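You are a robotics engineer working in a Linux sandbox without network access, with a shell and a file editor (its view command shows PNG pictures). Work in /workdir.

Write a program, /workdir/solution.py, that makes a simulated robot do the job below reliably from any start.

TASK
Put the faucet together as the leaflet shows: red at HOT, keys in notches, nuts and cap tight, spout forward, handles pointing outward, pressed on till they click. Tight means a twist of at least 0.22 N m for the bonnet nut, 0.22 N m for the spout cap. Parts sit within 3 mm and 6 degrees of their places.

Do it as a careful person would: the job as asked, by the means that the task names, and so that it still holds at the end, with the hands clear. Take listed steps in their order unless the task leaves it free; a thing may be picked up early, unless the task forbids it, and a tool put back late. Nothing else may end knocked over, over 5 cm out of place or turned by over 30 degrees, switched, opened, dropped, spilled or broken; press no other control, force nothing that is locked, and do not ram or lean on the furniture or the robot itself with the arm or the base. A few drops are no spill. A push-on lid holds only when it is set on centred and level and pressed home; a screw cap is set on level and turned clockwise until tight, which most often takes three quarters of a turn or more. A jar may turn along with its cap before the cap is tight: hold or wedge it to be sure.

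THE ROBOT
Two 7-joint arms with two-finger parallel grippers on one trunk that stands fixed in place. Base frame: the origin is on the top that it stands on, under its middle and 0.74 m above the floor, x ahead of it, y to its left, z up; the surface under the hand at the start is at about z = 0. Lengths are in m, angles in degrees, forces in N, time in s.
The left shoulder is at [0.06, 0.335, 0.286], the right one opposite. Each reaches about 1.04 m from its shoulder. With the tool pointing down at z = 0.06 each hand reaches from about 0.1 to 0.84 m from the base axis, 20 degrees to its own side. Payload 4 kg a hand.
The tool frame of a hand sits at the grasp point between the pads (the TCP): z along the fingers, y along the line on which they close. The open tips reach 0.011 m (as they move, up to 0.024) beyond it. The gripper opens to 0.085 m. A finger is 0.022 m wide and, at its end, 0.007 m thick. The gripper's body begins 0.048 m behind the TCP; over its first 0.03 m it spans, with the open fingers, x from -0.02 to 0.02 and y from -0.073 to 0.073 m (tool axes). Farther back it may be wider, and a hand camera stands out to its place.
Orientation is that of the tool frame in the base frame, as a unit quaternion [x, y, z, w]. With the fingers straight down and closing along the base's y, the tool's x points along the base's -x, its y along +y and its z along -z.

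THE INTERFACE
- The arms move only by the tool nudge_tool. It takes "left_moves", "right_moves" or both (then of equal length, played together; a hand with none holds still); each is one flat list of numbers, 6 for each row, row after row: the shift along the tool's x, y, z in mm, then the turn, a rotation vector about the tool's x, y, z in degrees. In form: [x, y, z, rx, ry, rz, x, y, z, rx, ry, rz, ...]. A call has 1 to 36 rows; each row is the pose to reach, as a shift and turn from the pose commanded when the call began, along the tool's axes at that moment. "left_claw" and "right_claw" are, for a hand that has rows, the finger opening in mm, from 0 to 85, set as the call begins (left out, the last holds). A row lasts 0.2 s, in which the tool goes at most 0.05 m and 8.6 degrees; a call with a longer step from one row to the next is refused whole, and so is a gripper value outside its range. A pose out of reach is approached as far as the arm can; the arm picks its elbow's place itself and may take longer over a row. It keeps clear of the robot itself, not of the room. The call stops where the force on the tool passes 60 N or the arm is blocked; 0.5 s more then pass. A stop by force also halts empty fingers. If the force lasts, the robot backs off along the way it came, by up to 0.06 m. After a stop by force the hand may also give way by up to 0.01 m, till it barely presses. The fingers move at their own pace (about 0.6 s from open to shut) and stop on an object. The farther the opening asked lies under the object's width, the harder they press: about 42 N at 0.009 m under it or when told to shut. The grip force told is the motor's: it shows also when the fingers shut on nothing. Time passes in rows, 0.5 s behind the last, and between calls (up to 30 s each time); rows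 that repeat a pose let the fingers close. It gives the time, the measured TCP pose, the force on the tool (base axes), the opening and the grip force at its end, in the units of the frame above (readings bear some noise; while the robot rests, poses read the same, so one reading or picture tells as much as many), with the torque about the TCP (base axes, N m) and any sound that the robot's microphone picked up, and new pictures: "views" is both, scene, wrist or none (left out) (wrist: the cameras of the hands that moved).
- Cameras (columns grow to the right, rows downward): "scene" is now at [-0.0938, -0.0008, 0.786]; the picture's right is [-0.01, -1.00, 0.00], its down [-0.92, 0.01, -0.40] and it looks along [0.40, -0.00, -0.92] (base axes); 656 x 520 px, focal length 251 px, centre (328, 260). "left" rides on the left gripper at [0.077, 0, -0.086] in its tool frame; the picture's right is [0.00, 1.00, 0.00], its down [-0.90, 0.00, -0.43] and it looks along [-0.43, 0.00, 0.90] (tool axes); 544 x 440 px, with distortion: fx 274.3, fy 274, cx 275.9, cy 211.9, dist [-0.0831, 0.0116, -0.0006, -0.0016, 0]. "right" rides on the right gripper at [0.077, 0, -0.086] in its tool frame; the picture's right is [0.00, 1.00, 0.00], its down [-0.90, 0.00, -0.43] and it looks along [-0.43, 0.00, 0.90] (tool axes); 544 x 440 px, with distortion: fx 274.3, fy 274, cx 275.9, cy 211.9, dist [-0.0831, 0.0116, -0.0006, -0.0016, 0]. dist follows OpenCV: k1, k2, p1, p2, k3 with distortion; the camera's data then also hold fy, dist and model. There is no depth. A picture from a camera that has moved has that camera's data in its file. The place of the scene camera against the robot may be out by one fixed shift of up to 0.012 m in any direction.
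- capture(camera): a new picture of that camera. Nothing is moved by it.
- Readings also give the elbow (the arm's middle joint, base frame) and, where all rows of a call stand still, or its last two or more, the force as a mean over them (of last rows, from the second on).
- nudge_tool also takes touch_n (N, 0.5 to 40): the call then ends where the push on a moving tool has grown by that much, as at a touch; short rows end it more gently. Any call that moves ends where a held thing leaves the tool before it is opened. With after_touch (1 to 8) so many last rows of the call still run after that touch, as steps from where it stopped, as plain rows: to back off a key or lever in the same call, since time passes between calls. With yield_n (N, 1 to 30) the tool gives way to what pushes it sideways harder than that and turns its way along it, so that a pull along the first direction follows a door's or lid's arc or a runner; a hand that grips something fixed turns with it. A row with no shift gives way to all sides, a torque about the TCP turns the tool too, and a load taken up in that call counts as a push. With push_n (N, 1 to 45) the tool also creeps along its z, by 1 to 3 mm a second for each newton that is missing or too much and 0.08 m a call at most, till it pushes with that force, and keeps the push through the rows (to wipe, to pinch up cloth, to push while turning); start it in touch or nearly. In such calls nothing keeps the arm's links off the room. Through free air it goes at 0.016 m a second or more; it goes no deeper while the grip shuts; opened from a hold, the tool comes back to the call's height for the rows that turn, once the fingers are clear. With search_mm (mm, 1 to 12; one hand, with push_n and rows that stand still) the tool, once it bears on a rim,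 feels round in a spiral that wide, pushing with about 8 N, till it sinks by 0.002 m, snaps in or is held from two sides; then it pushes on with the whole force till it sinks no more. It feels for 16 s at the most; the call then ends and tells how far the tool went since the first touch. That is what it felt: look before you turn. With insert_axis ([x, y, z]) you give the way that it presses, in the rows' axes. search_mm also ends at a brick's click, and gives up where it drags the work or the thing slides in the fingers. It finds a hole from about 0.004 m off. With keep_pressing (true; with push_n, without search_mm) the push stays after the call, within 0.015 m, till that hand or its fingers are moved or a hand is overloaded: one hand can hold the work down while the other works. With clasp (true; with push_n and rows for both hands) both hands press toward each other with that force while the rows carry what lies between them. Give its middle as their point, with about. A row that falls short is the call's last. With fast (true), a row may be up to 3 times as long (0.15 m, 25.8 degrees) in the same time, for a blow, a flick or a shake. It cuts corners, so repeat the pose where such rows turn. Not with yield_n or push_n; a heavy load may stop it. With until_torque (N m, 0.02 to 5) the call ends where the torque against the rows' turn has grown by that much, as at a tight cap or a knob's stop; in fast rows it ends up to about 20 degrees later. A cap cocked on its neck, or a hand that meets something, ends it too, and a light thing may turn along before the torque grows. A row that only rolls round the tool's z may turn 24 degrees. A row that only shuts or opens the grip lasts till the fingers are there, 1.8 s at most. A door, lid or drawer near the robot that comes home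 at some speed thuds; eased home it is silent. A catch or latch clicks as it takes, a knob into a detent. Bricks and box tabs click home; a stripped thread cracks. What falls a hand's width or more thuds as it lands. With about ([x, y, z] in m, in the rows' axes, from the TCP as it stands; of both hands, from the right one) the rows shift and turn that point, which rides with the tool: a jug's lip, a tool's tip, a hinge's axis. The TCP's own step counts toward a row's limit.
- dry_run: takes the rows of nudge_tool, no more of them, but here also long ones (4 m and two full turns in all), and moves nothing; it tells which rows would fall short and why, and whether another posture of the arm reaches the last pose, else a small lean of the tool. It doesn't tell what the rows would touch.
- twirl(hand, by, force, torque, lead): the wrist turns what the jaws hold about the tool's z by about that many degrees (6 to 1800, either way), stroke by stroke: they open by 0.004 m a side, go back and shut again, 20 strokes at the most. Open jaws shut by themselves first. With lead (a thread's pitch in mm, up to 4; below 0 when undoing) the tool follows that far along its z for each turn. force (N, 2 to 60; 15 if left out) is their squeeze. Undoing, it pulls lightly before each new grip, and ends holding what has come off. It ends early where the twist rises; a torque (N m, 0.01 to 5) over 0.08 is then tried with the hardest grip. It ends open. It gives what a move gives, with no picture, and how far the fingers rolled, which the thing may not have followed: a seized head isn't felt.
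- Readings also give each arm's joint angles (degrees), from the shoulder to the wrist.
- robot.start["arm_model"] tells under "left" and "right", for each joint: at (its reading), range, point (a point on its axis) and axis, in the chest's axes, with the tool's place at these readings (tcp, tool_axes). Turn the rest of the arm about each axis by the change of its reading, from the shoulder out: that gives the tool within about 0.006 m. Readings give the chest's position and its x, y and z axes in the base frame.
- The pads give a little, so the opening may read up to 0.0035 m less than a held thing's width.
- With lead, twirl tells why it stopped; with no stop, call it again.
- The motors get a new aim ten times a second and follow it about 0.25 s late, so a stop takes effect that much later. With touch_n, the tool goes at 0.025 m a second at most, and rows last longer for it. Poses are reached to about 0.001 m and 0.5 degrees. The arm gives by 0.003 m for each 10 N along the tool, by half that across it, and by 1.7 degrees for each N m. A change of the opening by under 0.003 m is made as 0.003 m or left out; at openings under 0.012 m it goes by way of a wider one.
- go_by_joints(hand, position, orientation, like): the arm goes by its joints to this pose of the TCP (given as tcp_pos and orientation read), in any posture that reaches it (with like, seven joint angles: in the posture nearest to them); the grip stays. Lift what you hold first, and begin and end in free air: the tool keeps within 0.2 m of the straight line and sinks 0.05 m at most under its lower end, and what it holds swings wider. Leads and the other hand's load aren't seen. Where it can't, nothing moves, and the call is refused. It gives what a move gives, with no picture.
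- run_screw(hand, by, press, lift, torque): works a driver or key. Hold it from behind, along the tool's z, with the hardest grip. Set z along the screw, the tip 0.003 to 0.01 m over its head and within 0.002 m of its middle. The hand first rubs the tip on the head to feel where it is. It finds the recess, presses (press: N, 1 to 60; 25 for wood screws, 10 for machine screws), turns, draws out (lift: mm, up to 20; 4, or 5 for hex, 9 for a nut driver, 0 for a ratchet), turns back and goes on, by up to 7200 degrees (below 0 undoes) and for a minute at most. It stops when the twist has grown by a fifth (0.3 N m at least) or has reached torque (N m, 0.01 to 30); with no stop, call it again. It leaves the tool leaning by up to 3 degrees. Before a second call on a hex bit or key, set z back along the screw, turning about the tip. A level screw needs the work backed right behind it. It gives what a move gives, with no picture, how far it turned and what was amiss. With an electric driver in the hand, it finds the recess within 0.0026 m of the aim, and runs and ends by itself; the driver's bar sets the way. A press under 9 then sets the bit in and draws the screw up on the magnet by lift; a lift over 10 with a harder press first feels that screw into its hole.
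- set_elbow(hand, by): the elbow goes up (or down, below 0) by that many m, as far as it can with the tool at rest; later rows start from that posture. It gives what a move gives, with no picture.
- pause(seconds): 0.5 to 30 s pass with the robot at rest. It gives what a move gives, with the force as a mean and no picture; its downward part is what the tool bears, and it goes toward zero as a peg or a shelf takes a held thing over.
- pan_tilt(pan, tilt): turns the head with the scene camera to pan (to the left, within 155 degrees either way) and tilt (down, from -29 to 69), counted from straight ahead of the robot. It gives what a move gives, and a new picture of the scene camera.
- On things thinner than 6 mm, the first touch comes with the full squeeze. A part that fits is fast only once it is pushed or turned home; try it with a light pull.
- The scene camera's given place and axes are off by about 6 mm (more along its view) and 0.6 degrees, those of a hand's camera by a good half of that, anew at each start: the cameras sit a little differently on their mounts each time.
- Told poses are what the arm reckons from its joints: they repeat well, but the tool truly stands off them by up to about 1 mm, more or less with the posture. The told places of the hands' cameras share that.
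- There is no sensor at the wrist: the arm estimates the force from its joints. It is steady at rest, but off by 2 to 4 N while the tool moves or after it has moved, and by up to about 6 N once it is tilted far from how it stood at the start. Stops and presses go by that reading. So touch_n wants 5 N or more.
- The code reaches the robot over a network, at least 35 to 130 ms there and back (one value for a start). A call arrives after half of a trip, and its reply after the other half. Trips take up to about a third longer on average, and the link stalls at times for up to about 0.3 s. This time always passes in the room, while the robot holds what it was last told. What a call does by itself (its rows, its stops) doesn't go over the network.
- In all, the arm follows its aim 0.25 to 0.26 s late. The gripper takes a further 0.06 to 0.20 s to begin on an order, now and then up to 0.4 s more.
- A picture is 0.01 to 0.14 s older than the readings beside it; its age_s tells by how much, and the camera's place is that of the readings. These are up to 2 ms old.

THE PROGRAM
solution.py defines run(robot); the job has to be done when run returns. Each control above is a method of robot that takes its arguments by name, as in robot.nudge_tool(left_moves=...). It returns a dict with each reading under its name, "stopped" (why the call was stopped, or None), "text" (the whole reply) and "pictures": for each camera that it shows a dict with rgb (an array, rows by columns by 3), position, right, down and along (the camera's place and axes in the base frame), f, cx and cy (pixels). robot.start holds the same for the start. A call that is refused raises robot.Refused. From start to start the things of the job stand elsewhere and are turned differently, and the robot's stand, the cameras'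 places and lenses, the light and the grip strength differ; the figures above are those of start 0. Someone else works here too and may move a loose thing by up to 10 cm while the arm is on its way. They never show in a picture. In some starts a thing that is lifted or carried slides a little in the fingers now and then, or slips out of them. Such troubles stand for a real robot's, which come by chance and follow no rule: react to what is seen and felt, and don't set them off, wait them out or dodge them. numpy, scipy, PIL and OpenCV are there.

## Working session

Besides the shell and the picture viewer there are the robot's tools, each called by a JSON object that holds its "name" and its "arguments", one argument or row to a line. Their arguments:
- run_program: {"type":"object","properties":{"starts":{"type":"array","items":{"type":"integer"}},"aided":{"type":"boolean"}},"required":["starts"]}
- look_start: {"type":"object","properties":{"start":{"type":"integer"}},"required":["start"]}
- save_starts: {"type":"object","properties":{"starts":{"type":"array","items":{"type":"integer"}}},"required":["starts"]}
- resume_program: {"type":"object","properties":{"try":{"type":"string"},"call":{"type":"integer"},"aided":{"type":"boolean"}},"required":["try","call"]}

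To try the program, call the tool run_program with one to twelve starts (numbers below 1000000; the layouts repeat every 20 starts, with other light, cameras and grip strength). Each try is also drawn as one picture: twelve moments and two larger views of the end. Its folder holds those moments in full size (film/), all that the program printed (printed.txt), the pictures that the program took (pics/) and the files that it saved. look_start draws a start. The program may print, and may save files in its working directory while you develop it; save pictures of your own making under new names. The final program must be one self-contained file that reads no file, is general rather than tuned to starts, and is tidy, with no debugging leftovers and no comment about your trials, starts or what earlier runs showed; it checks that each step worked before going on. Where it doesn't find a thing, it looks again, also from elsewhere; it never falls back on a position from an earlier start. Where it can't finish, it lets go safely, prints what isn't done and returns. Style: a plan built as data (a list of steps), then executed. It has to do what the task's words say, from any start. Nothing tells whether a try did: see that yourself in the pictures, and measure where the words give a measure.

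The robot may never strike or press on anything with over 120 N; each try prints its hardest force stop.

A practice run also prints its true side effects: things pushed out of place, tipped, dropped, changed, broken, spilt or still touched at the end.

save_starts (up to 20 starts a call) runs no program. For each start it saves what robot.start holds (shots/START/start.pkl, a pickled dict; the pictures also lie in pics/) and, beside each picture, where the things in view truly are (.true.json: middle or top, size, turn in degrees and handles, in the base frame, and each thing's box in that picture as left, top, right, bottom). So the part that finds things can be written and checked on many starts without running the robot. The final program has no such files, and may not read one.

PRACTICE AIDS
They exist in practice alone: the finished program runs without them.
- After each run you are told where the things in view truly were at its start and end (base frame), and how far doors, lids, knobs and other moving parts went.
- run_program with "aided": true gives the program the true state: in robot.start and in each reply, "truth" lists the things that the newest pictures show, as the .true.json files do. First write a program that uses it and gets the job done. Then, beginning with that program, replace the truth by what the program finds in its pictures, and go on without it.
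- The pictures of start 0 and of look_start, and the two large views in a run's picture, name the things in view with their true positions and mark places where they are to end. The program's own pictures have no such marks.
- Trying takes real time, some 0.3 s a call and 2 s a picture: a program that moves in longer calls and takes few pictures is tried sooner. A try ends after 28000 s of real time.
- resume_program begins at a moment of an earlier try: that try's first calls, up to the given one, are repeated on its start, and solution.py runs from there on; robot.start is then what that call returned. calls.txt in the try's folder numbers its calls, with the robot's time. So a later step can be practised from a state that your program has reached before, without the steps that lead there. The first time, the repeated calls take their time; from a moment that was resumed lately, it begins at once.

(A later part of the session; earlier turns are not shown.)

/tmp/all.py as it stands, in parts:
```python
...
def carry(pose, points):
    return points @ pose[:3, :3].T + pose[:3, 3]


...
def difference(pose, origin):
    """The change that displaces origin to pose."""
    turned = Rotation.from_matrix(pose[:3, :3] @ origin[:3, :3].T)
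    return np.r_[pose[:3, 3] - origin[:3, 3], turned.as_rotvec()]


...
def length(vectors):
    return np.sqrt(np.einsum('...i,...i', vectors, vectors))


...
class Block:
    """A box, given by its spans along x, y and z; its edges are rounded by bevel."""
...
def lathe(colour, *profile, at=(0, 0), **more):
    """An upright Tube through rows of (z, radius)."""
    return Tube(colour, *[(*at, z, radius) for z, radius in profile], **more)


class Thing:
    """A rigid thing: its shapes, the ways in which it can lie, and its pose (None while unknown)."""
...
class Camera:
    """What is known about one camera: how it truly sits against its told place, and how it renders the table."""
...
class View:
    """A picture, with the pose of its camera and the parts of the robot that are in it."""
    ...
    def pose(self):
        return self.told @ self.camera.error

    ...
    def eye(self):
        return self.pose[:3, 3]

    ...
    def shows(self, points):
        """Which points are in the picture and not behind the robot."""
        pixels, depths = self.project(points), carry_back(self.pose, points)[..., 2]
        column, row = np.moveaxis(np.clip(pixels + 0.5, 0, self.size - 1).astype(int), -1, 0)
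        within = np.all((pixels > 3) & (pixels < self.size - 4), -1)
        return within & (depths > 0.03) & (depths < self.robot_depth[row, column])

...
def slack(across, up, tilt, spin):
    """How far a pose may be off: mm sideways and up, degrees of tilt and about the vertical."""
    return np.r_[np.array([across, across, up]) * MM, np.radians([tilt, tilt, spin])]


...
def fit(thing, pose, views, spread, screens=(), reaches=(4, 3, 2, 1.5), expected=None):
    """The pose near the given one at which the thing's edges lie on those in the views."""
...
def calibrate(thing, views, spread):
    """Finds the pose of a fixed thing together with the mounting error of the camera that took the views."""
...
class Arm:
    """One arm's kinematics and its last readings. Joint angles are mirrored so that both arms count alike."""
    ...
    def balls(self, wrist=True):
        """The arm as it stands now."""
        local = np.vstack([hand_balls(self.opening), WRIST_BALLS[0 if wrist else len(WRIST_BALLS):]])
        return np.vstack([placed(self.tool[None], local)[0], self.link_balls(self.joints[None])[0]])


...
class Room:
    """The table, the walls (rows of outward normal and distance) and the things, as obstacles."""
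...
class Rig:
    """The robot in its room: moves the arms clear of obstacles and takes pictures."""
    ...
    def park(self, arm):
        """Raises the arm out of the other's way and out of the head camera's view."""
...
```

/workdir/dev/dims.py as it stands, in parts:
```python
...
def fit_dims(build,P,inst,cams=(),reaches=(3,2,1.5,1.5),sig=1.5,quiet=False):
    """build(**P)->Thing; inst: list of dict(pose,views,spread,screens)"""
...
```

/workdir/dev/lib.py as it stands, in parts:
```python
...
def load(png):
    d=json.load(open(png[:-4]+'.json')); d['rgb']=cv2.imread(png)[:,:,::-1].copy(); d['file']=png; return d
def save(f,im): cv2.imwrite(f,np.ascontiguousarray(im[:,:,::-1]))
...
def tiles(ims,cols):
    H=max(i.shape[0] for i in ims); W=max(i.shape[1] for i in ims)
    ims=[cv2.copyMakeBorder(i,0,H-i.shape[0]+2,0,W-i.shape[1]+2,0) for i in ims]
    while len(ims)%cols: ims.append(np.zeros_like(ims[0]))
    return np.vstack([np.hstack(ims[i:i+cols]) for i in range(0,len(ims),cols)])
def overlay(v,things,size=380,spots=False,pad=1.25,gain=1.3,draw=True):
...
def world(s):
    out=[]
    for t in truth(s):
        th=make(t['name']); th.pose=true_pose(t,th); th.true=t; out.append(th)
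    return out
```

View /tmp/m.png

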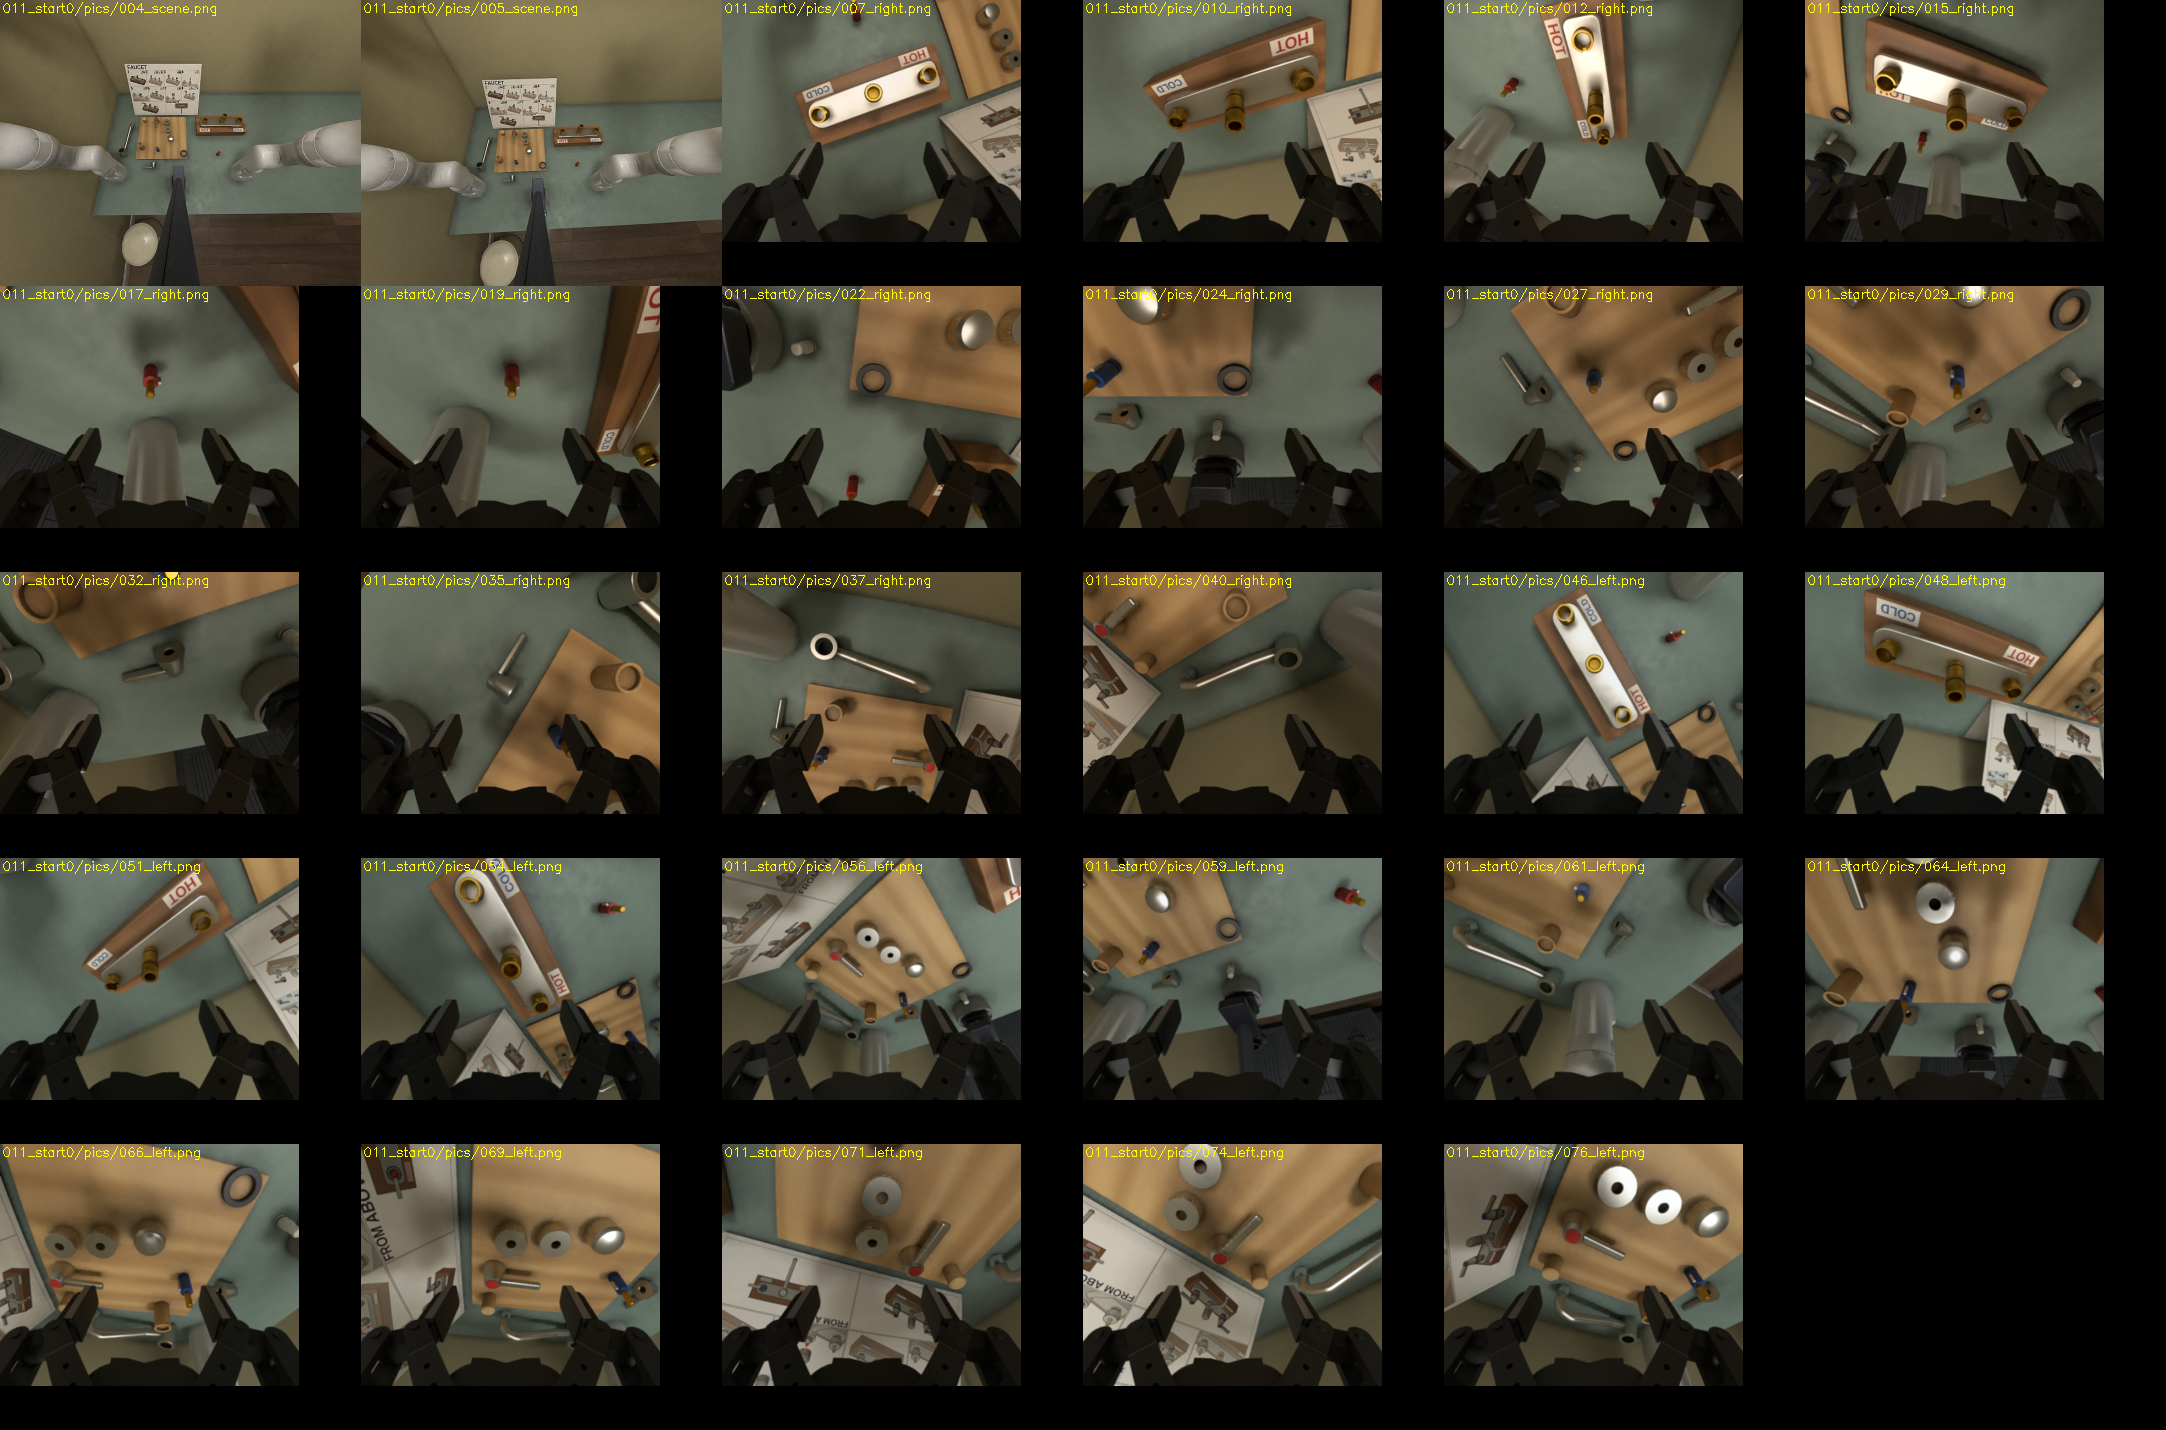

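{"name": "run_program", "arguments": {
  "starts": [21,23,24,26,27,28,29,30,32,34,36,38],
  "aided": true
}}

```text
start 21: the program ran to its end; ended at 125 s after 66 calls; force stops 0; side effects: none; picture: runs/012_start21/film.png
truly, at the start (base frame, m): red cartridge middle [0.095, 0.091, 0.031], turned 138.0 degrees; blue cartridge middle [0.365, 0.044, 0.04], turned -34.0 degrees; diverter valve middle [0.29, -0.069, 0.02], turned 49.0 degrees; bearing ring middle [0.139, -0.067, 0.004], turned -114.0 degrees; spout middle [0.314, 0.365, 0.016], turned 180.0 degrees; bonnet nut middle [0.421, 0.05, 0.021], turned -148.0 degrees; hot handle middle [0.416, 0.19, 0.026], turned 0.0 degrees; bonnet nut middle [0.373, 0.115, 0.021], turned 90.0 degrees; cold handle middle [0.248, 0.227, 0.026], turned -176.0 degrees; spout cap middle [0.297, 0.115, 0.026], turned 90.0 degrees; faucet body middle [0.4, -0.21, 0.071], turned -90.0 degrees; faucet parts board middle [0.335, 0.15, 0.031], turned -90.0 degrees; leaflet middle [0.599, 0.157, 0.133], turned -91.0 degrees
truly, at the end (base frame, m): red cartridge middle [0.095, 0.091, 0.031], turned 138.0 degrees; blue cartridge middle [0.365, 0.044, 0.04], turned -34.0 degrees; diverter valve middle [0.29, -0.069, 0.02], turned 49.0 degrees; bearing ring middle [0.139, -0.067, 0.004], turned -114.0 degrees; spout middle [0.314, 0.365, 0.016], turned 180.0 degrees; bonnet nut middle [0.421, 0.05, 0.021], turned -148.0 degrees; hot handle middle [0.416, 0.19, 0.026], turned 0.0 degrees; bonnet nut middle [0.373, 0.115, 0.021], turned 90.0 degrees; cold handle middle [0.248, 0.227, 0.026], turned -176.0 degrees; spout cap middle [0.297, 0.115, 0.026], turned 90.0 degrees; faucet parts board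 middle [0.335, 0.15, 0.031], turned -90.0 degrees; leaflet middle [0.599, 0.157, 0.133], turned -91.0 degrees; faucet body middle [0.4, -0.21, 0.071], turned -90.0 degrees
park sim 12 pics 2; cal sim 24 pics 6; parts sim 63 pics 16; cal sim 91 pics 20; parts sim 124 pics 31; err [0.57 0.33] [0.96 0.46]

start 23: the program ran to its end; ended at 117 s after 65 calls; force stops 0; side effects: none; picture: runs/012_start23/film.png
truly, at the start (base frame, m): red cartridge middle [0.222, 0.103, 0.04], turned 105.0 degrees; blue cartridge middle [0.426, 0.021, 0.019], turned 176.0 degrees; diverter valve middle [0.294, 0.136, 0.029], turned -65.0 degrees; bearing ring middle [0.131, 0.105, 0.004], turned -32.0 degrees; spout middle [0.34, 0.396, 0.036], turned 30.0 degrees; bonnet nut middle [0.436, 0.178, 0.021], turned 56.0 degrees; hot handle middle [0.431, 0.252, 0.026], turned -23.0 degrees; bonnet nut middle [0.348, 0.145, 0.021], turned -73.0 degrees; cold handle middle [0.28, 0.24, 0.026], turned 0.0 degrees; spout cap middle [0.226, 0.161, 0.026], turned 102.0 degrees; leaflet middle [0.594, 0.18, 0.133], turned -90.0 degrees; faucet body middle [0.4, -0.16, 0.071], turned -90.0 degrees; faucet parts board middle [0.335, 0.2, 0.031], turned -90.0 degrees
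truly, at the end (base frame, m): red cartridge middle [0.222, 0.103, 0.04], turned 105.0 degrees; blue cartridge middle [0.426, 0.021, 0.019], turned 176.0 degrees; diverter valve middle [0.294, 0.136, 0.029], turned -65.0 degrees; bearing ring middle [0.131, 0.105, 0.004], turned -32.0 degrees; spout middle [0.34, 0.396, 0.036], turned 30.0 degrees; bonnet nut middle [0.436, 0.178, 0.021], turned 56.0 degrees; hot handle middle [0.431, 0.252, 0.026], turned -23.0 degrees; bonnet nut middle [0.348, 0.145, 0.021], turned -73.0 degrees; cold handle middle [0.28, 0.24, 0.026], turned 0.0 degrees; spout cap middle [0.226, 0.161, 0.026], turned 102.0 degrees; faucet parts board middle [0.335, 0.2, 0.031], turned -90.0 degrees; leaflet middle [0.594, 0.18, 0.133], turned -90.0 degrees
park sim 7 pics 2; cal sim 21 pics 6; parts sim 42 pics 12; cal sim 72 pics 16; parts sim 117 pics 31; err [0.56 0.33] [1.12 0.36]

start 24: the program ran to its end; ended at 111 s after 61 calls; force stops 0; side effects: none; picture: runs/012_start24/film.png
truly, at the start (base frame, m): red cartridge middle [0.355, 0.063, 0.04], turned 82.0 degrees; blue cartridge middle [0.275, 0.337, 0.031], turned -54.0 degrees; diverter valve middle [0.384, 0.344, 0.02], turned -117.0 degrees; bearing ring middle [0.181, -0.004, 0.012], turned 83.0 degrees; spout middle [0.306, 0.265, 0.059], turned -90.0 degrees; bonnet nut middle [0.399, 0.115, 0.021], turned 90.0 degrees; hot handle middle [0.366, 0.19, 0.026], turned 0.0 degrees; bonnet nut middle [0.307, 0.129, 0.021], turned -138.0 degrees; cold handle middle [0.015, 0.14, 0.017], turned 64.0 degrees; spout cap middle [0.213, 0.084, 0.026], turned 19.0 degrees; leaflet middle [0.544, 0.13, 0.133], turned -90.0 degrees; faucet body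 middle [0.35, -0.21, 0.071], turned -90.0 degrees; faucet parts board middle [0.285, 0.15, 0.031], turned -90.0 degrees
truly, at the end (base frame, m): red cartridge middle [0.355, 0.063, 0.04], turned 82.0 degrees; blue cartridge middle [0.275, 0.337, 0.031], turned -54.0 degrees; diverter valve middle [0.384, 0.344, 0.02], turned -117.0 degrees; bearing ring middle [0.181, -0.004, 0.012], turned 83.0 degrees; spout middle [0.306, 0.265, 0.059], turned -90.0 degrees; bonnet nut middle [0.399, 0.115, 0.021], turned 90.0 degrees; hot handle middle [0.366, 0.19, 0.026], turned 0.0 degrees; bonnet nut middle [0.307, 0.129, 0.021], turned -138.0 degrees; cold handle middle [0.015, 0.14, 0.017], turned 64.0 degrees; spout cap middle [0.213, 0.084, 0.026], turned 19.0 degrees; faucet parts board middle [0.285, 0.15, 0.031], turned -90.0 degrees; leaflet middle [0.544, 0.13, 0.133], turned -90.0 degrees
park sim 11 pics 2; cal sim 24 pics 6; FEW blue handle right 0
parts sim 45 pics 12; cal sim 69 pics 16; parts sim 111 pics 29; err [0.57 0.23] [1.2  0.37]

start 26: the program ran to its end; ended at 110 s after 66 calls; force stops 0; side effects: none; picture: runs/012_start26/film.png
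truly, at the start (base frame, m): red cartridge middle [0.521, 0.329, 0.031], turned -127.0 degrees; blue cartridge middle [0.456, 0.029, 0.04], turned -179.0 degrees; diverter valve middle [0.344, 0.27, 0.029], turned 32.0 degrees; bearing ring middle [0.145, 0.096, 0.004], turned 16.0 degrees; spout middle [0.496, 0.211, 0.059], turned -137.0 degrees; bonnet nut middle [0.361, 0.031, 0.021], turned 38.0 degrees; hot handle middle [0.483, 0.116, 0.026], turned -47.0 degrees; bonnet nut middle [0.398, 0.096, 0.021], turned 43.0 degrees; cold handle middle [0.389, 0.216, 0.026], turned -47.0 degrees; spout cap middle [0.278, 0.098, 0.026], turned -31.0 degrees; leaflet middle [0.582, -0.045, 0.133], turned -135.0 degrees; faucet body middle [0.205, -0.149, 0.071], turned -135.0 degrees; faucet parts board middle [0.398, 0.148, 0.031], turned -137.0 degrees
truly, at the end (base frame, m): red cartridge middle [0.521, 0.329, 0.031], turned -127.0 degrees; blue cartridge middle [0.456, 0.029, 0.04], turned -179.0 degrees; diverter valve middle [0.344, 0.27, 0.029], turned 32.0 degrees; bearing ring middle [0.145, 0.096, 0.004], turned 16.0 degrees; spout middle [0.496, 0.211, 0.059], turned -137.0 degrees; bonnet nut middle [0.361, 0.031, 0.021], turned 38.0 degrees; hot handle middle [0.483, 0.116, 0.026], turned -47.0 degrees; bonnet nut middle [0.398, 0.096, 0.021], turned 43.0 degrees; cold handle middle [0.389, 0.216, 0.026], turned -47.0 degrees; spout cap middle [0.278, 0.098, 0.026], turned -31.0 degrees; faucet parts board middle [0.398, 0.148, 0.031], turned -137.0 degrees; leaflet middle [0.582, -0.045, 0.133], turned -135.0 degrees
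park sim 7 pics 2; cal sim 21 pics 6; parts sim 27 pics 8; cal sim 53 pics 12; parts sim 110 pics 31; err [0.58 0.27] [0.96 0.39]

start 27: the program ran to its end; ended at 115 s after 65 calls; force stops 0; side effects: none; picture: runs/012_start27/film.png
truly, at the start (base frame, m): red cartridge middle [0.082, 0.155, 0.031], turned 150.0 degrees; blue cartridge middle [0.274, 0.025, 0.031], turned -159.0 degrees; diverter valve middle [0.295, -0.023, 0.02], turned -154.0 degrees; bearing ring middle [0.158, 0.057, 0.004], turned -92.0 degrees; spout middle [0.331, 0.447, 0.037], turned -130.0 degrees; bonnet nut middle [0.434, 0.239, 0.021], turned 33.0 degrees; hot handle middle [0.408, 0.306, 0.026], turned 9.0 degrees; bonnet nut middle [0.372, 0.188, 0.021], turned -9.0 degrees; cold handle middle [0.274, 0.292, 0.026], turned 0.0 degrees; spout cap middle [0.216, 0.213, 0.026], turned 65.0 degrees; faucet body middle [0.4, -0.11, 0.071], turned -90.0 degrees; leaflet middle [0.594, 0.23, 0.133], turned -90.0 degrees; faucet parts board middle [0.329, 0.252, 0.031], turned -90.0 degrees
truly, at the end (base frame, m): red cartridge middle [0.082, 0.155, 0.031], turned 150.0 degrees; blue cartridge middle [0.274, 0.025, 0.031], turned -159.0 degrees; diverter valve middle [0.295, -0.023, 0.02], turned -154.0 degrees; bearing ring middle [0.158, 0.057, 0.004], turned -92.0 degrees; spout middle [0.331, 0.447, 0.037], turned -130.0 degrees; bonnet nut middle [0.434, 0.239, 0.021], turned 33.0 degrees; hot handle middle [0.408, 0.306, 0.026], turned 9.0 degrees; bonnet nut middle [0.372, 0.188, 0.021], turned -9.0 degrees; cold handle middle [0.274, 0.292, 0.026], turned 0.0 degrees; spout cap middle [0.216, 0.213, 0.026], turned 65.0 degrees;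 faucet parts board middle [0.329, 0.252, 0.031], turned -90.0 degrees; leaflet middle [0.594, 0.23, 0.133], turned -90.0 degrees
park sim 7 pics 2; cal sim 20 pics 6; parts sim 45 pics 14; cal sim 69 pics 18; parts sim 115 pics 31; err [1.11 0.24] [1.23 0.46]

start 28: the program ran to its end; ended at 121 s after 67 calls; force stops 0; side effects: none; picture: runs/012_start28/film.png
truly, at the start (base frame, m): red cartridge middle [0.137, 0.166, 0.031], turned 146.0 degrees; blue cartridge middle [0.222, 0.073, 0.031], turned 19.0 degrees; diverter valve middle [0.435, 0.448, 0.02], turned 15.0 degrees; bearing ring middle [0.184, 0.296, 0.011], turned -104.0 degrees; spout middle [0.356, 0.365, 0.059], turned -90.0 degrees; bonnet nut middle [0.435, 0.209, 0.021], turned 45.0 degrees; hot handle middle [0.44, 0.287, 0.026], turned 0.0 degrees; bonnet nut middle [0.356, 0.166, 0.021], turned 34.0 degrees; cold handle middle [0.28, 0.29, 0.026], turned 0.0 degrees; spout cap middle [0.235, 0.153, 0.026], turned 99.0 degrees; faucet body middle [0.4, -0.11, 0.071], turned -90.0 degrees; leaflet middle [0.598, 0.208, 0.133], turned -90.0 degrees; faucet parts board middle [0.335, 0.25, 0.031], turned -90.0 degrees
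truly, at the end (base frame, m): red cartridge middle [0.137, 0.166, 0.031], turned 146.0 degrees; blue cartridge middle [0.222, 0.073, 0.031], turned 19.0 degrees; diverter valve middle [0.435, 0.448, 0.02], turned 15.0 degrees; bearing ring middle [0.184, 0.296, 0.011], turned -104.0 degrees; spout middle [0.356, 0.365, 0.059], turned -90.0 degrees; bonnet nut middle [0.435, 0.209, 0.021], turned 45.0 degrees; hot handle middle [0.44, 0.287, 0.026], turned 0.0 degrees; bonnet nut middle [0.356, 0.166, 0.021], turned 34.0 degrees; cold handle middle [0.28, 0.29, 0.026], turned 0.0 degrees; spout cap middle [0.235, 0.153, 0.026], turned 99.0 degrees; faucet parts board middle [0.335, 0.25, 0.031], turned -90.0 degrees; leaflet middle [0.598, 0.208, 0.133], turned -90.0 degrees
park sim 7 pics 2; cal sim 20 pics 6; parts sim 50 pics 14; cal sim 73 pics 18; parts sim 120 pics 31; err [0.6  0.26] [0.97 0.47]

start 29: the program ran to its end; ended at 105 s after 63 calls; force stops 0; side effects: none; picture: runs/012_start29/film.png
truly, at the start (base frame, m): red cartridge middle [0.333, -0.035, 0.012], turned 2.0 degrees; blue cartridge middle [0.362, 0.048, 0.04], turned -140.0 degrees; diverter valve middle [0.125, -0.06, 0.02], turned -86.0 degrees; bearing ring middle [0.25, 0.126, 0.013], turned 146.0 degrees; spout middle [0.337, 0.269, 0.059], turned -88.0 degrees; bonnet nut middle [0.418, 0.119, 0.021], turned -121.0 degrees; hot handle middle [0.399, 0.196, 0.026], turned 2.0 degrees; bonnet nut middle [0.339, 0.143, 0.021], turned 98.0 degrees; cold handle middle [0.263, 0.192, 0.026], turned 2.0 degrees; spout cap middle [0.268, 0.054, 0.026], turned 62.0 degrees; faucet body middle [0.4, -0.21, 0.071], turned -90.0 degrees; leaflet middle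 [0.587, 0.062, 0.133], turned -88.0 degrees; faucet parts board middle [0.319, 0.154, 0.031], turned -88.0 degrees
truly, at the end (base frame, m): red cartridge middle [0.333, -0.035, 0.012], turned 2.0 degrees; blue cartridge middle [0.362, 0.048, 0.04], turned -140.0 degrees; diverter valve middle [0.125, -0.06, 0.02], turned -86.0 degrees; bearing ring middle [0.25, 0.126, 0.013], turned 146.0 degrees; spout middle [0.337, 0.269, 0.059], turned -88.0 degrees; bonnet nut middle [0.418, 0.119, 0.021], turned -121.0 degrees; hot handle middle [0.399, 0.196, 0.026], turned 2.0 degrees; bonnet nut middle [0.339, 0.143, 0.021], turned 98.0 degrees; cold handle middle [0.263, 0.192, 0.026], turned 2.0 degrees; spout cap middle [0.268, 0.054, 0.026], turned 62.0 degrees; faucet parts board middle [0.319, 0.154, 0.031], turned -88.0 degrees; leaflet middle [0.587, 0.062, 0.133], turned -88.0 degrees
park sim 7 pics 2; cal sim 20 pics 6; parts sim 40 pics 12; cal sim 57 pics 16; parts sim 105 pics 31; err [0.5 0.3] [1.11 0.39]

start 30: the program ran to its end; ended at 109 s after 65 calls; force stops 0; side effects: none; picture: runs/012_start30/film.png
truly, at the start (base frame, m): red cartridge middle [0.117, 0.018, 0.031], turned -100.0 degrees; blue cartridge middle [0.429, 0.357, 0.031], turned 172.0 degrees; diverter valve middle [0.176, -0.115, 0.02], turned 98.0 degrees; bearing ring middle [0.378, -0.014, 0.009], turned -3.0 degrees; spout middle [0.356, 0.265, 0.059], turned -90.0 degrees; bonnet nut middle [0.454, 0.068, 0.021], turned -55.0 degrees; hot handle middle [0.416, 0.19, 0.026], turned 0.0 degrees; bonnet nut middle [0.385, 0.116, 0.021], turned 4.0 degrees; cold handle middle [0.291, 0.15, 0.026], turned -13.0 degrees; spout cap middle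 [0.208, 0.124, 0.026], turned 93.0 degrees; leaflet middle [0.594, 0.13, 0.133], turned -90.0 degrees; faucet body middle [0.4, -0.21, 0.071], turned -90.0 degrees; faucet parts board middle [0.335, 0.15, 0.031], turned -90.0 degrees
truly, at the end (base frame, m): red cartridge middle [0.117, 0.018, 0.031], turned -100.0 degrees; blue cartridge middle [0.429, 0.357, 0.031], turned 172.0 degrees; diverter valve middle [0.176, -0.115, 0.02], turned 98.0 degrees; bearing ring middle [0.378, -0.014, 0.009], turned -3.0 degrees; spout middle [0.356, 0.265, 0.059], turned -90.0 degrees; bonnet nut middle [0.454, 0.068, 0.021], turned -55.0 degrees; hot handle middle [0.416, 0.19, 0.026], turned 0.0 degrees; bonnet nut middle [0.385, 0.116, 0.021], turned 4.0 degrees; cold handle middle [0.291, 0.15, 0.026], turned -13.0 degrees; spout cap middle [0.208, 0.124, 0.026], turned 93.0 degrees; faucet parts board middle [0.335, 0.15, 0.031], turned -90.0 degrees; leaflet middle [0.594, 0.13, 0.133], turned -90.0 degrees
park sim 7 pics 2; cal sim 20 pics 6; parts sim 38 pics 12; cal sim 56 pics 16; parts sim 109 pics 31; err [0.47 0.28] [0.97 0.49]

start 32: the program ran to its end; ended at 113 s after 62 calls; force stops 0; side effects: none; picture: runs/012_start32/film.png
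truly, at the start (base frame, m): red cartridge middle [0.301, 0.072, 0.04], turned 120.0 degrees; blue cartridge middle [0.462, 0.021, 0.04], turned -52.0 degrees; bearing ring middle [0.256, -0.127, 0.004], turned 132.0 degrees; spout middle [0.356, 0.265, 0.059], turned -90.0 degrees; bonnet nut middle [0.448, 0.083, 0.021], turned 41.0 degrees; hot handle middle [0.416, 0.19, 0.026], turned 0.0 degrees; bonnet nut middle [0.326, 0.171, 0.021], turned 65.0 degrees; cold handle middle [0.196, 0.224, 0.026], turned -63.0 degrees; spout cap middle [0.233, 0.105, 0.026], turned -105.0 degrees; leaflet middle [0.594, 0.13, 0.133], turned -90.0 degrees; faucet body middle [0.4, -0.21, 0.071], turned -90.0 degrees; faucet parts board middle [0.335, 0.15, 0.031], turned -90.0 degrees
truly, at the end (base frame, m): red cartridge middle [0.301, 0.072, 0.04], turned 120.0 degrees; blue cartridge middle [0.462, 0.021, 0.04], turned -52.0 degrees; bearing ring middle [0.256, -0.127, 0.004], turned 132.0 degrees; spout middle [0.356, 0.265, 0.059], turned -90.0 degrees; bonnet nut middle [0.448, 0.083, 0.021], turned 41.0 degrees; hot handle middle [0.416, 0.19, 0.026], turned 0.0 degrees; bonnet nut middle [0.326, 0.171, 0.021], turned 65.0 degrees; cold handle middle [0.196, 0.224, 0.026], turned -63.0 degrees; spout cap middle [0.233, 0.105, 0.026], turned -105.0 degrees; faucet parts board middle [0.335, 0.15, 0.031], turned -90.0 degrees; leaflet middle [0.594, 0.13, 0.133], turned -90.0 degrees
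park sim 7 pics 2; cal sim 20 pics 6; parts sim 34 pics 10; cal sim 62 pics 14; parts sim 113 pics 29; err [0.53 0.26] [0.91 0.4 ]

start 34: the program ran to its end; ended at 3 s after 2 calls; force stops 0; side effects: none; picture: runs/012_start34/film.png
truly, at the start (base frame, m): red cartridge middle [0.213, -0.001, 0.04], turned -93.0 degrees; blue cartridge middle [0.28, 0.315, 0.031], turned -160.0 degrees; diverter valve middle [0.125, -0.112, 0.02], turned 58.0 degrees; bearing ring middle [0.131, 0.125, 0.011], turned -81.0 degrees; spout middle [0.307, 0.246, 0.059], turned -92.0 degrees; bonnet nut middle [0.395, 0.093, 0.021], turned 88.0 degrees; hot handle middle [0.364, 0.169, 0.026], turned -2.0 degrees; bonnet nut middle [0.319, 0.095, 0.021], turned 88.0 degrees; cold handle middle [0.105, 0.2, 0.013], turned -27.0 degrees; spout cap middle [0.24, 0.115, 0.026], turned 65.0 degrees; leaflet middle [0.544, 0.13, 0.133], turned -90.0 degrees; faucet parts board middle [0.282, 0.132, 0.031], turned -92.0 degrees; faucet body middle [0.35, -0.21, 0.071], turned -90.0 degrees
truly, at the end (base frame, m): red cartridge middle [0.213, -0.001, 0.04], turned -93.0 degrees; blue cartridge middle [0.28, 0.315, 0.031], turned -160.0 degrees; diverter valve middle [0.125, -0.112, 0.02], turned 58.0 degrees; bearing ring middle [0.131, 0.125, 0.011], turned -81.0 degrees; spout middle [0.307, 0.246, 0.059], turned -92.0 degrees; bonnet nut middle [0.395, 0.093, 0.021], turned 88.0 degrees; hot handle middle [0.364, 0.169, 0.026], turned -2.0 degrees; bonnet nut middle [0.319, 0.095, 0.021], turned 88.0 degrees; cold handle middle [0.105, 0.2, 0.013], turned -27.0 degrees; spout cap middle [0.24, 0.115, 0.026], turned 65.0 degrees; leaflet middle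 [0.544, 0.13, 0.133], turned -90.0 degrees; faucet parts board middle [0.282, 0.132, 0.031], turned -92.0 degrees
SETBACK the left arm cannot go there: it found no way there; nothing moved
err [0.58 0.09] [0.58 0.09]

start 36: the program ran to its end; ended at 116 s after 66 calls; force stops 0; side effects: none; picture: runs/012_start36/film.png
truly, at the start (base frame, m): red cartridge middle [0.227, 0.474, 0.031], turned 19.0 degrees; blue cartridge middle [0.517, 0.253, 0.04], turned -6.0 degrees; diverter valve middle [0.583, 0.392, 0.029], turned 75.0 degrees; bearing ring middle [0.65, 0.561, 0.004], turned 18.0 degrees; spout middle [0.652, 0.43, 0.059], turned -135.0 degrees; bonnet nut middle [0.611, 0.259, 0.021], turned 45.0 degrees; hot handle middle [0.641, 0.335, 0.026], turned -45.0 degrees; bonnet nut middle [0.448, 0.268, 0.021], turned 49.0 degrees; cold handle middle [0.519, 0.479, 0.026], turned -35.0 degrees; spout cap middle [0.484, 0.339, 0.026], turned 134.0 degrees; faucet body middle [0.346, 0.064, 0.071], turned -135.0 degrees; faucet parts board middle [0.555, 0.364, 0.031], turned -135.0 degrees
truly, at the end (base frame, m): red cartridge middle [0.227, 0.474, 0.031], turned 19.0 degrees; blue cartridge middle [0.517, 0.253, 0.04], turned -6.0 degrees; diverter valve middle [0.583, 0.392, 0.029], turned 75.0 degrees; bearing ring middle [0.65, 0.561, 0.004], turned 18.0 degrees; spout middle [0.652, 0.43, 0.059], turned -135.0 degrees; bonnet nut middle [0.611, 0.259, 0.021], turned 45.0 degrees; hot handle middle [0.641, 0.335, 0.026], turned -45.0 degrees; bonnet nut middle [0.448, 0.268, 0.021], turned 49.0 degrees; cold handle middle [0.519, 0.479, 0.026], turned -35.0 degrees; spout cap middle [0.484, 0.339, 0.026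], turned 134.0 degrees; faucet parts board middle [0.555, 0.364, 0.031], turned -135.0 degrees; leaflet middle [0.728, 0.164, 0.133], turned -134.0 degrees
park sim 7 pics 2; cal sim 26 pics 6; parts sim 35 pics 8; cal sim 55 pics 12; parts sim 116 pics 31; err [0.52 0.33] [0.92 0.34]

start 38: the program ran to its end; ended at 116 s after 65 calls; force stops 0; side effects: none; picture: runs/012_start38/film.png
truly, at the start (base frame, m): red cartridge middle [0.288, 0.059, 0.04], turned 78.0 degrees; blue cartridge middle [0.17, -0.13, 0.031], turned 157.0 degrees; diverter valve middle [0.328, 0.049, 0.029], turned -155.0 degrees; bearing ring middle [0.137, -0.022, 0.004], turned 173.0 degrees; spout middle [0.366, 0.342, 0.036], turned -27.0 degrees; bonnet nut middle [0.456, 0.082, 0.021], turned 138.0 degrees; hot handle middle [0.416, 0.19, 0.026], turned 0.0 degrees; bonnet nut middle [0.388, 0.088, 0.021], turned -103.0 degrees; cold handle middle [0.28, 0.19, 0.026], turned 0.0 degrees; spout cap middle [0.265, 0.129, 0.026], turned -65.0 degrees; faucet body middle [0.4, -0.21, 0.071], turned -90.0 degrees; faucet parts board middle [0.335, 0.15, 0.031], turned -90.0 degrees; leaflet middle [0.596, 0.138, 0.133], turned -89.0 degrees
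truly, at the end (base frame, m): red cartridge middle [0.288, 0.059, 0.04], turned 78.0 degrees; blue cartridge middle [0.17, -0.13, 0.031], turned 157.0 degrees; diverter valve middle [0.328, 0.049, 0.029], turned -155.0 degrees; bearing ring middle [0.137, -0.022, 0.004], turned 173.0 degrees; spout middle [0.366, 0.342, 0.036], turned -27.0 degrees; bonnet nut middle [0.456, 0.082, 0.021], turned 138.0 degrees; hot handle middle [0.416, 0.19, 0.026], turned 0.0 degrees; bonnet nut middle [0.388, 0.088, 0.021], turned -103.0 degrees; cold handle middle [0.28, 0.19, 0.026], turned 0.0 degrees; spout cap middle [0.265, 0.129, 0.026], turned -65.0 degrees; faucet parts board middle [0.335, 0.15, 0.031], turned -90.0 degrees; leaflet middle [0.596, 0.138, 0.133], turned -89.0 degrees
park sim 9 pics 2; cal sim 22 pics 6; parts sim 39 pics 12; cal sim 66 pics 16; parts sim 115 pics 31; err [0.52 0.26] [1.39 0.35]
```

```bash
cd /workdir; tail -n3 runs/012*/printed.txt | grep -v '^$' | cut -c1-200 | grep -i -E 'setback|few|stop' 
```

```text
park sim 11 pics 2; cal sim 24 pics 6; FEW blue handle right 0
SETBACK the left arm cannot go there: it found no way there; nothing moved
```

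```bash
cd /workdir
cat > /tmp/t2.py <<'E'
import sys; sys.path.insert(0,'/workdir/dev')
from lib import *
class Fake:
    def __init__(s,n): s.start=pickle.load(open(f'/workdir/shots/{n}/start.pkl','rb'))
for s in range(20):
    r=Rig(Fake(s),Room(world(s))); print(s,r.arms[0].joints.round(),r.arms[1].joints.round(),r.arms[0].tool[:3,3],r.arms[1].tool[:3,3]) if s in(14,1,4,18) else 0
E
python3 /tmp/t2.py; cat runs/012_start34/calls.txt; ls runs/012_start34/film | tail -2
cat >> dev/lib.py <<'E'
RUNS={int(d.split('start')[1]):d for d in sorted(glob.glob('/workdir/runs/01[123]_start*')) if os.path.exists(d+'/log.pkl')}
def dataset(s,cal=True):
    """views (with .tag,.cam) of a collected run, truth world, cameras"""
    d=RUNS[s]; log=pickle.load(open(d+'/log.pkl','rb')); fs=[f for f in sorted(glob.glob(d+'/pics/*.png')) if not os.path.basename(f).startswith('000')]
    arms=[Arm('left',1),Arm('right',-1)]; cams={'left':arms[0].camera,'right':arms[1].camera,'scene':Camera()}; V=[]
    for f,l in zip(fs,log):
        for a,(t,j,o) in zip(arms,l['arms']): a.tool,a.joints,a.opening=t,j,o
        v=View(load(f),cams[l['cam']],np.vstack([a.balls(wrist=a.name!=l['cam']) for a in arms])); v.tag,v.cam,v.file=l['tag'],l['cam'],f; V.append(v)
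    if cal and os.path.exists(d+'/cal.pkl'):
        for k,e in pickle.load(open(d+'/cal.pkl','rb')).items(): cams[k].error=e
    return V,world(s%20),cams
def named(W,n): return [t for t in W if t.name==n][0]
E
cat > /tmp/t3.py <<'E'
import sys; sys.path.insert(0,'/workdir/dev')
from lib import *
for s in RUNS:
    V,W,cams=dataset(s,False)
    if len(V)<10: continue
    B=named(W,'faucet body'); true=B.pose; out=[]
    for c in ('left','right'):
        B.pose=true; calibrate(B,[v for v in V if v.tag=='body' and v.cam==c],slack(10,.1,.05,3))
        out.append(f"{difference(cams[c].error,np.eye(4))*1000} body {(difference(B.pose,true)*[1000,1000,1,1,1,57.3])[[0,1,5]]}")
    print(s,*out); pickle.dump({k:c.error for k,c in cams.items()},open(RUNS[s]+'/cal.pkl','wb'))
E
python3 /tmp/t3.py
```

```text
1 [ -34.   28.   66.   86.  -26.   82. -147.] [  10.   27.   35.   83.  -16.   75. -134.] [0.5  0.39 0.3 ] [ 0.45 -0.08  0.27]
4 [   4.    1.    9.  103.   -0.   76. -166.] [  48.   23.    1.   72.   -0.   85. -131.] [0.37 0.4  0.32] [0.38 0.03 0.34]
14 [ 17.  11. -39. 101.   7.  71. 156.] [   1.   22.   39.   83.  -14.   80. -139.] [0.4  0.23 0.29] [ 0.44 -0.13  0.32]
18 [ -36.   24.   64.   76.  -21.   93. -156.] [  21.   23.   20.   72.   -8.   86. -141.] [0.5  0.36 0.37] [ 0.45 -0.07  0.34]
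1 2.7 s go_by_joints
10_3s.png
11_3s.png
0 [ 4.28 -0.24 -3.74 -1.2  -5.66 -2.07] body [-1.29  1.43  0.02] [-0.78 -0.7  -3.64  3.12  6.34 -7.01] body [0.01 0.5  0.55]
13 [ 3.57 -0.86  5.64 -4.9   1.24  1.68] body [ 0.74  0.8  -0.31] [-1.57 -3.33  3.45 -6.99  0.68  0.89] body [-0.34  1.01 -0.15]
21 [ 2.3   0.12 -3.35 -2.5   2.22  5.15] body [-0.71  1.61  0.05] [-1.69 -3.01  8.7  -6.26 -2.41  2.09] body [-0.33  0.55 -0.1 ]
23 [-0.07 -2.1   4.91 -1.62  0.91  6.41] body [-0.11  0.29 -0.48] [-0.88  0.02  4.86 -1.45 -2.05  1.12] body [-0.5   0.67 -0.19]
24 [-0.79  1.82 -6.06 -1.87 -2.94  0.39] body [0.79 2.06 0.19] [-1.52  1.4  -6.36 -3.01  3.09  0.68] body [0.04 0.39 0.06]
26 [-0.83 -2.07 -1.16 -0.18 -2.53  0.22] body [ 0.4   0.88 -0.3 ] [ 1.35 -1.32  0.91 -4.27  2.14  1.81] body [-0.13  0.37 -0.25]
27 [ 1.04  0.8  -2.95 -4.83 -1.94  0.76] body [-1.36 -0.9  -0.  ] [-2.67  1.37 -3.57 -6.15 -2.1   1.73] body [-0.35  0.07 -0.18]
28 [ 0.63 -1.19  2.07  2.85 -6.12 -3.31] body [ 0.9  -0.16  0.09] [ 2.48  0.21  1.2  -8.37  1.65  4.69] body [-0.17 -1.1   0.09]
29 [ 2.54 -1.87 -2.2  -5.75 -3.27 -6.04] body [-0.45  0.52  0.03] [ 2.98 -2.04 -0.75 -4.01  4.41  1.29] body [-0.4   0.3   0.01]
30 [ 0.14  1.53 -2.5  -3.36 -1.77  2.55] body [ 0.17  1.07 -0.16] [-3.24 -2.79 -4.9  -3.37 -2.65  6.05] body [-0.02  0.45 -0.04]
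32 [-3.02 -0.63 -4.99 -0.66 -4.7   0.39] body [-1.35  0.26 -0.03] [-1.95  0.88  1.63  0.82  5.02  0.63] body [-0.18  0.13  0.07]
36 [-1.47 -3.06 -2.99 -1.9  -1.86 -2.86] body [-0.35 -0.7  -0.06] [ 0.37 -2.44 -2.33 -0.3   2.51  1.78] body [ 0.25  0.21 -0.3 ]
38 [-1.79 -0.92  1.78 -1.04  0.09  2.26] body [-0.84  1.31  0.15] [-0.81 -1.27 -2.6   2.03  5.48 -0.61] body [-0.09  0.13  0.05]
```

```bash
cd /workdir; cat > /tmp/t4.py <<'E'
import sys; sys.path.insert(0,'/workdir/dev')
from dims import *
D={s:dataset(s) for s in (21,23,24,26,28,29,30,36)}
def inst(names,maxn=8,near=.33):
    I=[]
    for s,(V,W,c) in D.items():
        for t in W:
            if t.name in names and t.true['tilt']<2:
                vs=[v for v in V if v.cam!='scene' and length(v.eye-t.centre)<near and v.shows(carry(t.pose,t.skin[::20,:3])).mean()>.7]
                for cam in ('left','right'):
                    u=[v for v in vs if v.cam==cam]
                    if len(u)>=2:
                        p=t.pose.copy(); p[2,3]=.009 if p[2,3]>.005 else 0
                        sp=slack(2,.3,.1,3); p=fit(t,p,u,sp); I.append(dict(pose=p,views=u[:5],spread=sp,screens=[x for x in W if x is not t and x.name not in('board',) and length(x.centre-t.centre)<.15]))
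    I.sort(key=lambda i:-len(i['views'])); return I[:maxn]
ims=[]
def go(names,mk,P,n=4,**k):
    I=inst(names); print(names[0],len(I),sum(len(i['views']) for i in I),end=' '); P=fit_dims(mk,P,I,**k); t=mk(**P)
    for i in I[:n]:
        t.pose=i['pose']; v=min(i['views'],key=lambda v:length(v.eye-t.centre)); ims.append(overlay(v,t,300,pad=1.1))
def mk(rb,zb,rs,zs,kx,kw,k0,k1): return Thing('c',[lathe('red',(0,rb),(zb,rb)),lathe('brass',(zb,rs),(zs,rs)),Block('white',(8,kx),(-kw,kw),(k0,k1))])
go(['red cartridge','blue cartridge'],mk,dict(rb=9.7,zb=35,rs=4.9,zs=62,kx=13.3,kw=2.25,k0=18,k1=31),6)
def mk(r,h,ri,r0): return Thing('c',[lathe('chrome',(0,r0),(h,r),bore=ri)])
go(['bonnet nut'],mk,dict(r=19.3,h=24,ri=5.8,r0=19.3),3)
def mk(r0,z0,r1,z1): return Thing('c',[lathe('white',(0,r0),(z0,r0)),lathe('white',(z0,r1),(z1,r1))])
go(['diverter'],mk,dict(r0=7.3,z0=22,r1=6,z1=40.5),3)
def mk(r,h,ri): return Thing('c',[lathe('dark',(0,r),(h,r),bore=ri)])
go(['bearing ring'],mk,dict(r=21,h=8,ri=15.5),2)
def mk(r,h,r1,r2,r3): return Thing('c',[lathe('chrome',(0,r),(h,r)),lathe('chrome',(h,r1),(29,r2),(33,r3),(34,.1),rims=())])
go(['spout cap'],mk,dict(r=20,h=24,r1=19.5,r2=15,r3=7),4)
def mk(r0,r1,h,rd,hd,L,w,z0,z1,b): return Thing('c',[lathe('chrome',(0,r0),(h,r1)),lathe('red',(hd-.3,rd),(hd,rd),rims=(-1,)),Block('chrome',(8,L),(-w,w),(z0,z1),bevel=b)])
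go(['red handle','blue handle'],mk,dict(r0=18,r1=11.5,h=33,rd=9,hd=34,L=72,w=6.3,z0=24,z1=33,b=2),6)
save('/tmp/a.png',tiles(ims,6))
E
time python3 /tmp/t4.py
```

```text
red cartridge 8 40 res 0.45 rb=9.4(0.0) zb=34.9(0.1) rs=4.2(0.0) zs=60.1(0.1) kx=13.5(0.0) kw=2.1(0.0) k0=19.2(0.2) k1=32.0(0.1)
bonnet nut 8 40 res 0.34 r=19.6(0.0) h=23.9(0.1) ri=5.4(0.0) r0=19.8(0.0)
diverter 8 33 res 0.37 r0=7.4(0.0) z0=23.8(0.1) r1=6.0(0.0) z1=39.4(0.1)
bearing ring 8 29 res 0.28 r=22.0(0.0) h=6.1(0.0) ri=14.3(0.0)
spout cap 8 40 res 0.35 r=20.0(0.0) h=24.6(0.1) r1=19.8(0.1) r2=17.7(0.1) r3=7.9(1.1)
red handle 8 40 res 0.31 r0=18.5(0.0) r1=10.7(0.0) h=33.1(0.1) rd=8.9(0.0) hd=34.0(0.1) L=71.6(0.1) w=6.5(0.0) z0=22.9(0.1) z1=31.0(0.1) b=3.1(0.3)
real	0m22.483s
user	0m23.329s
sys	0m1.904s
```

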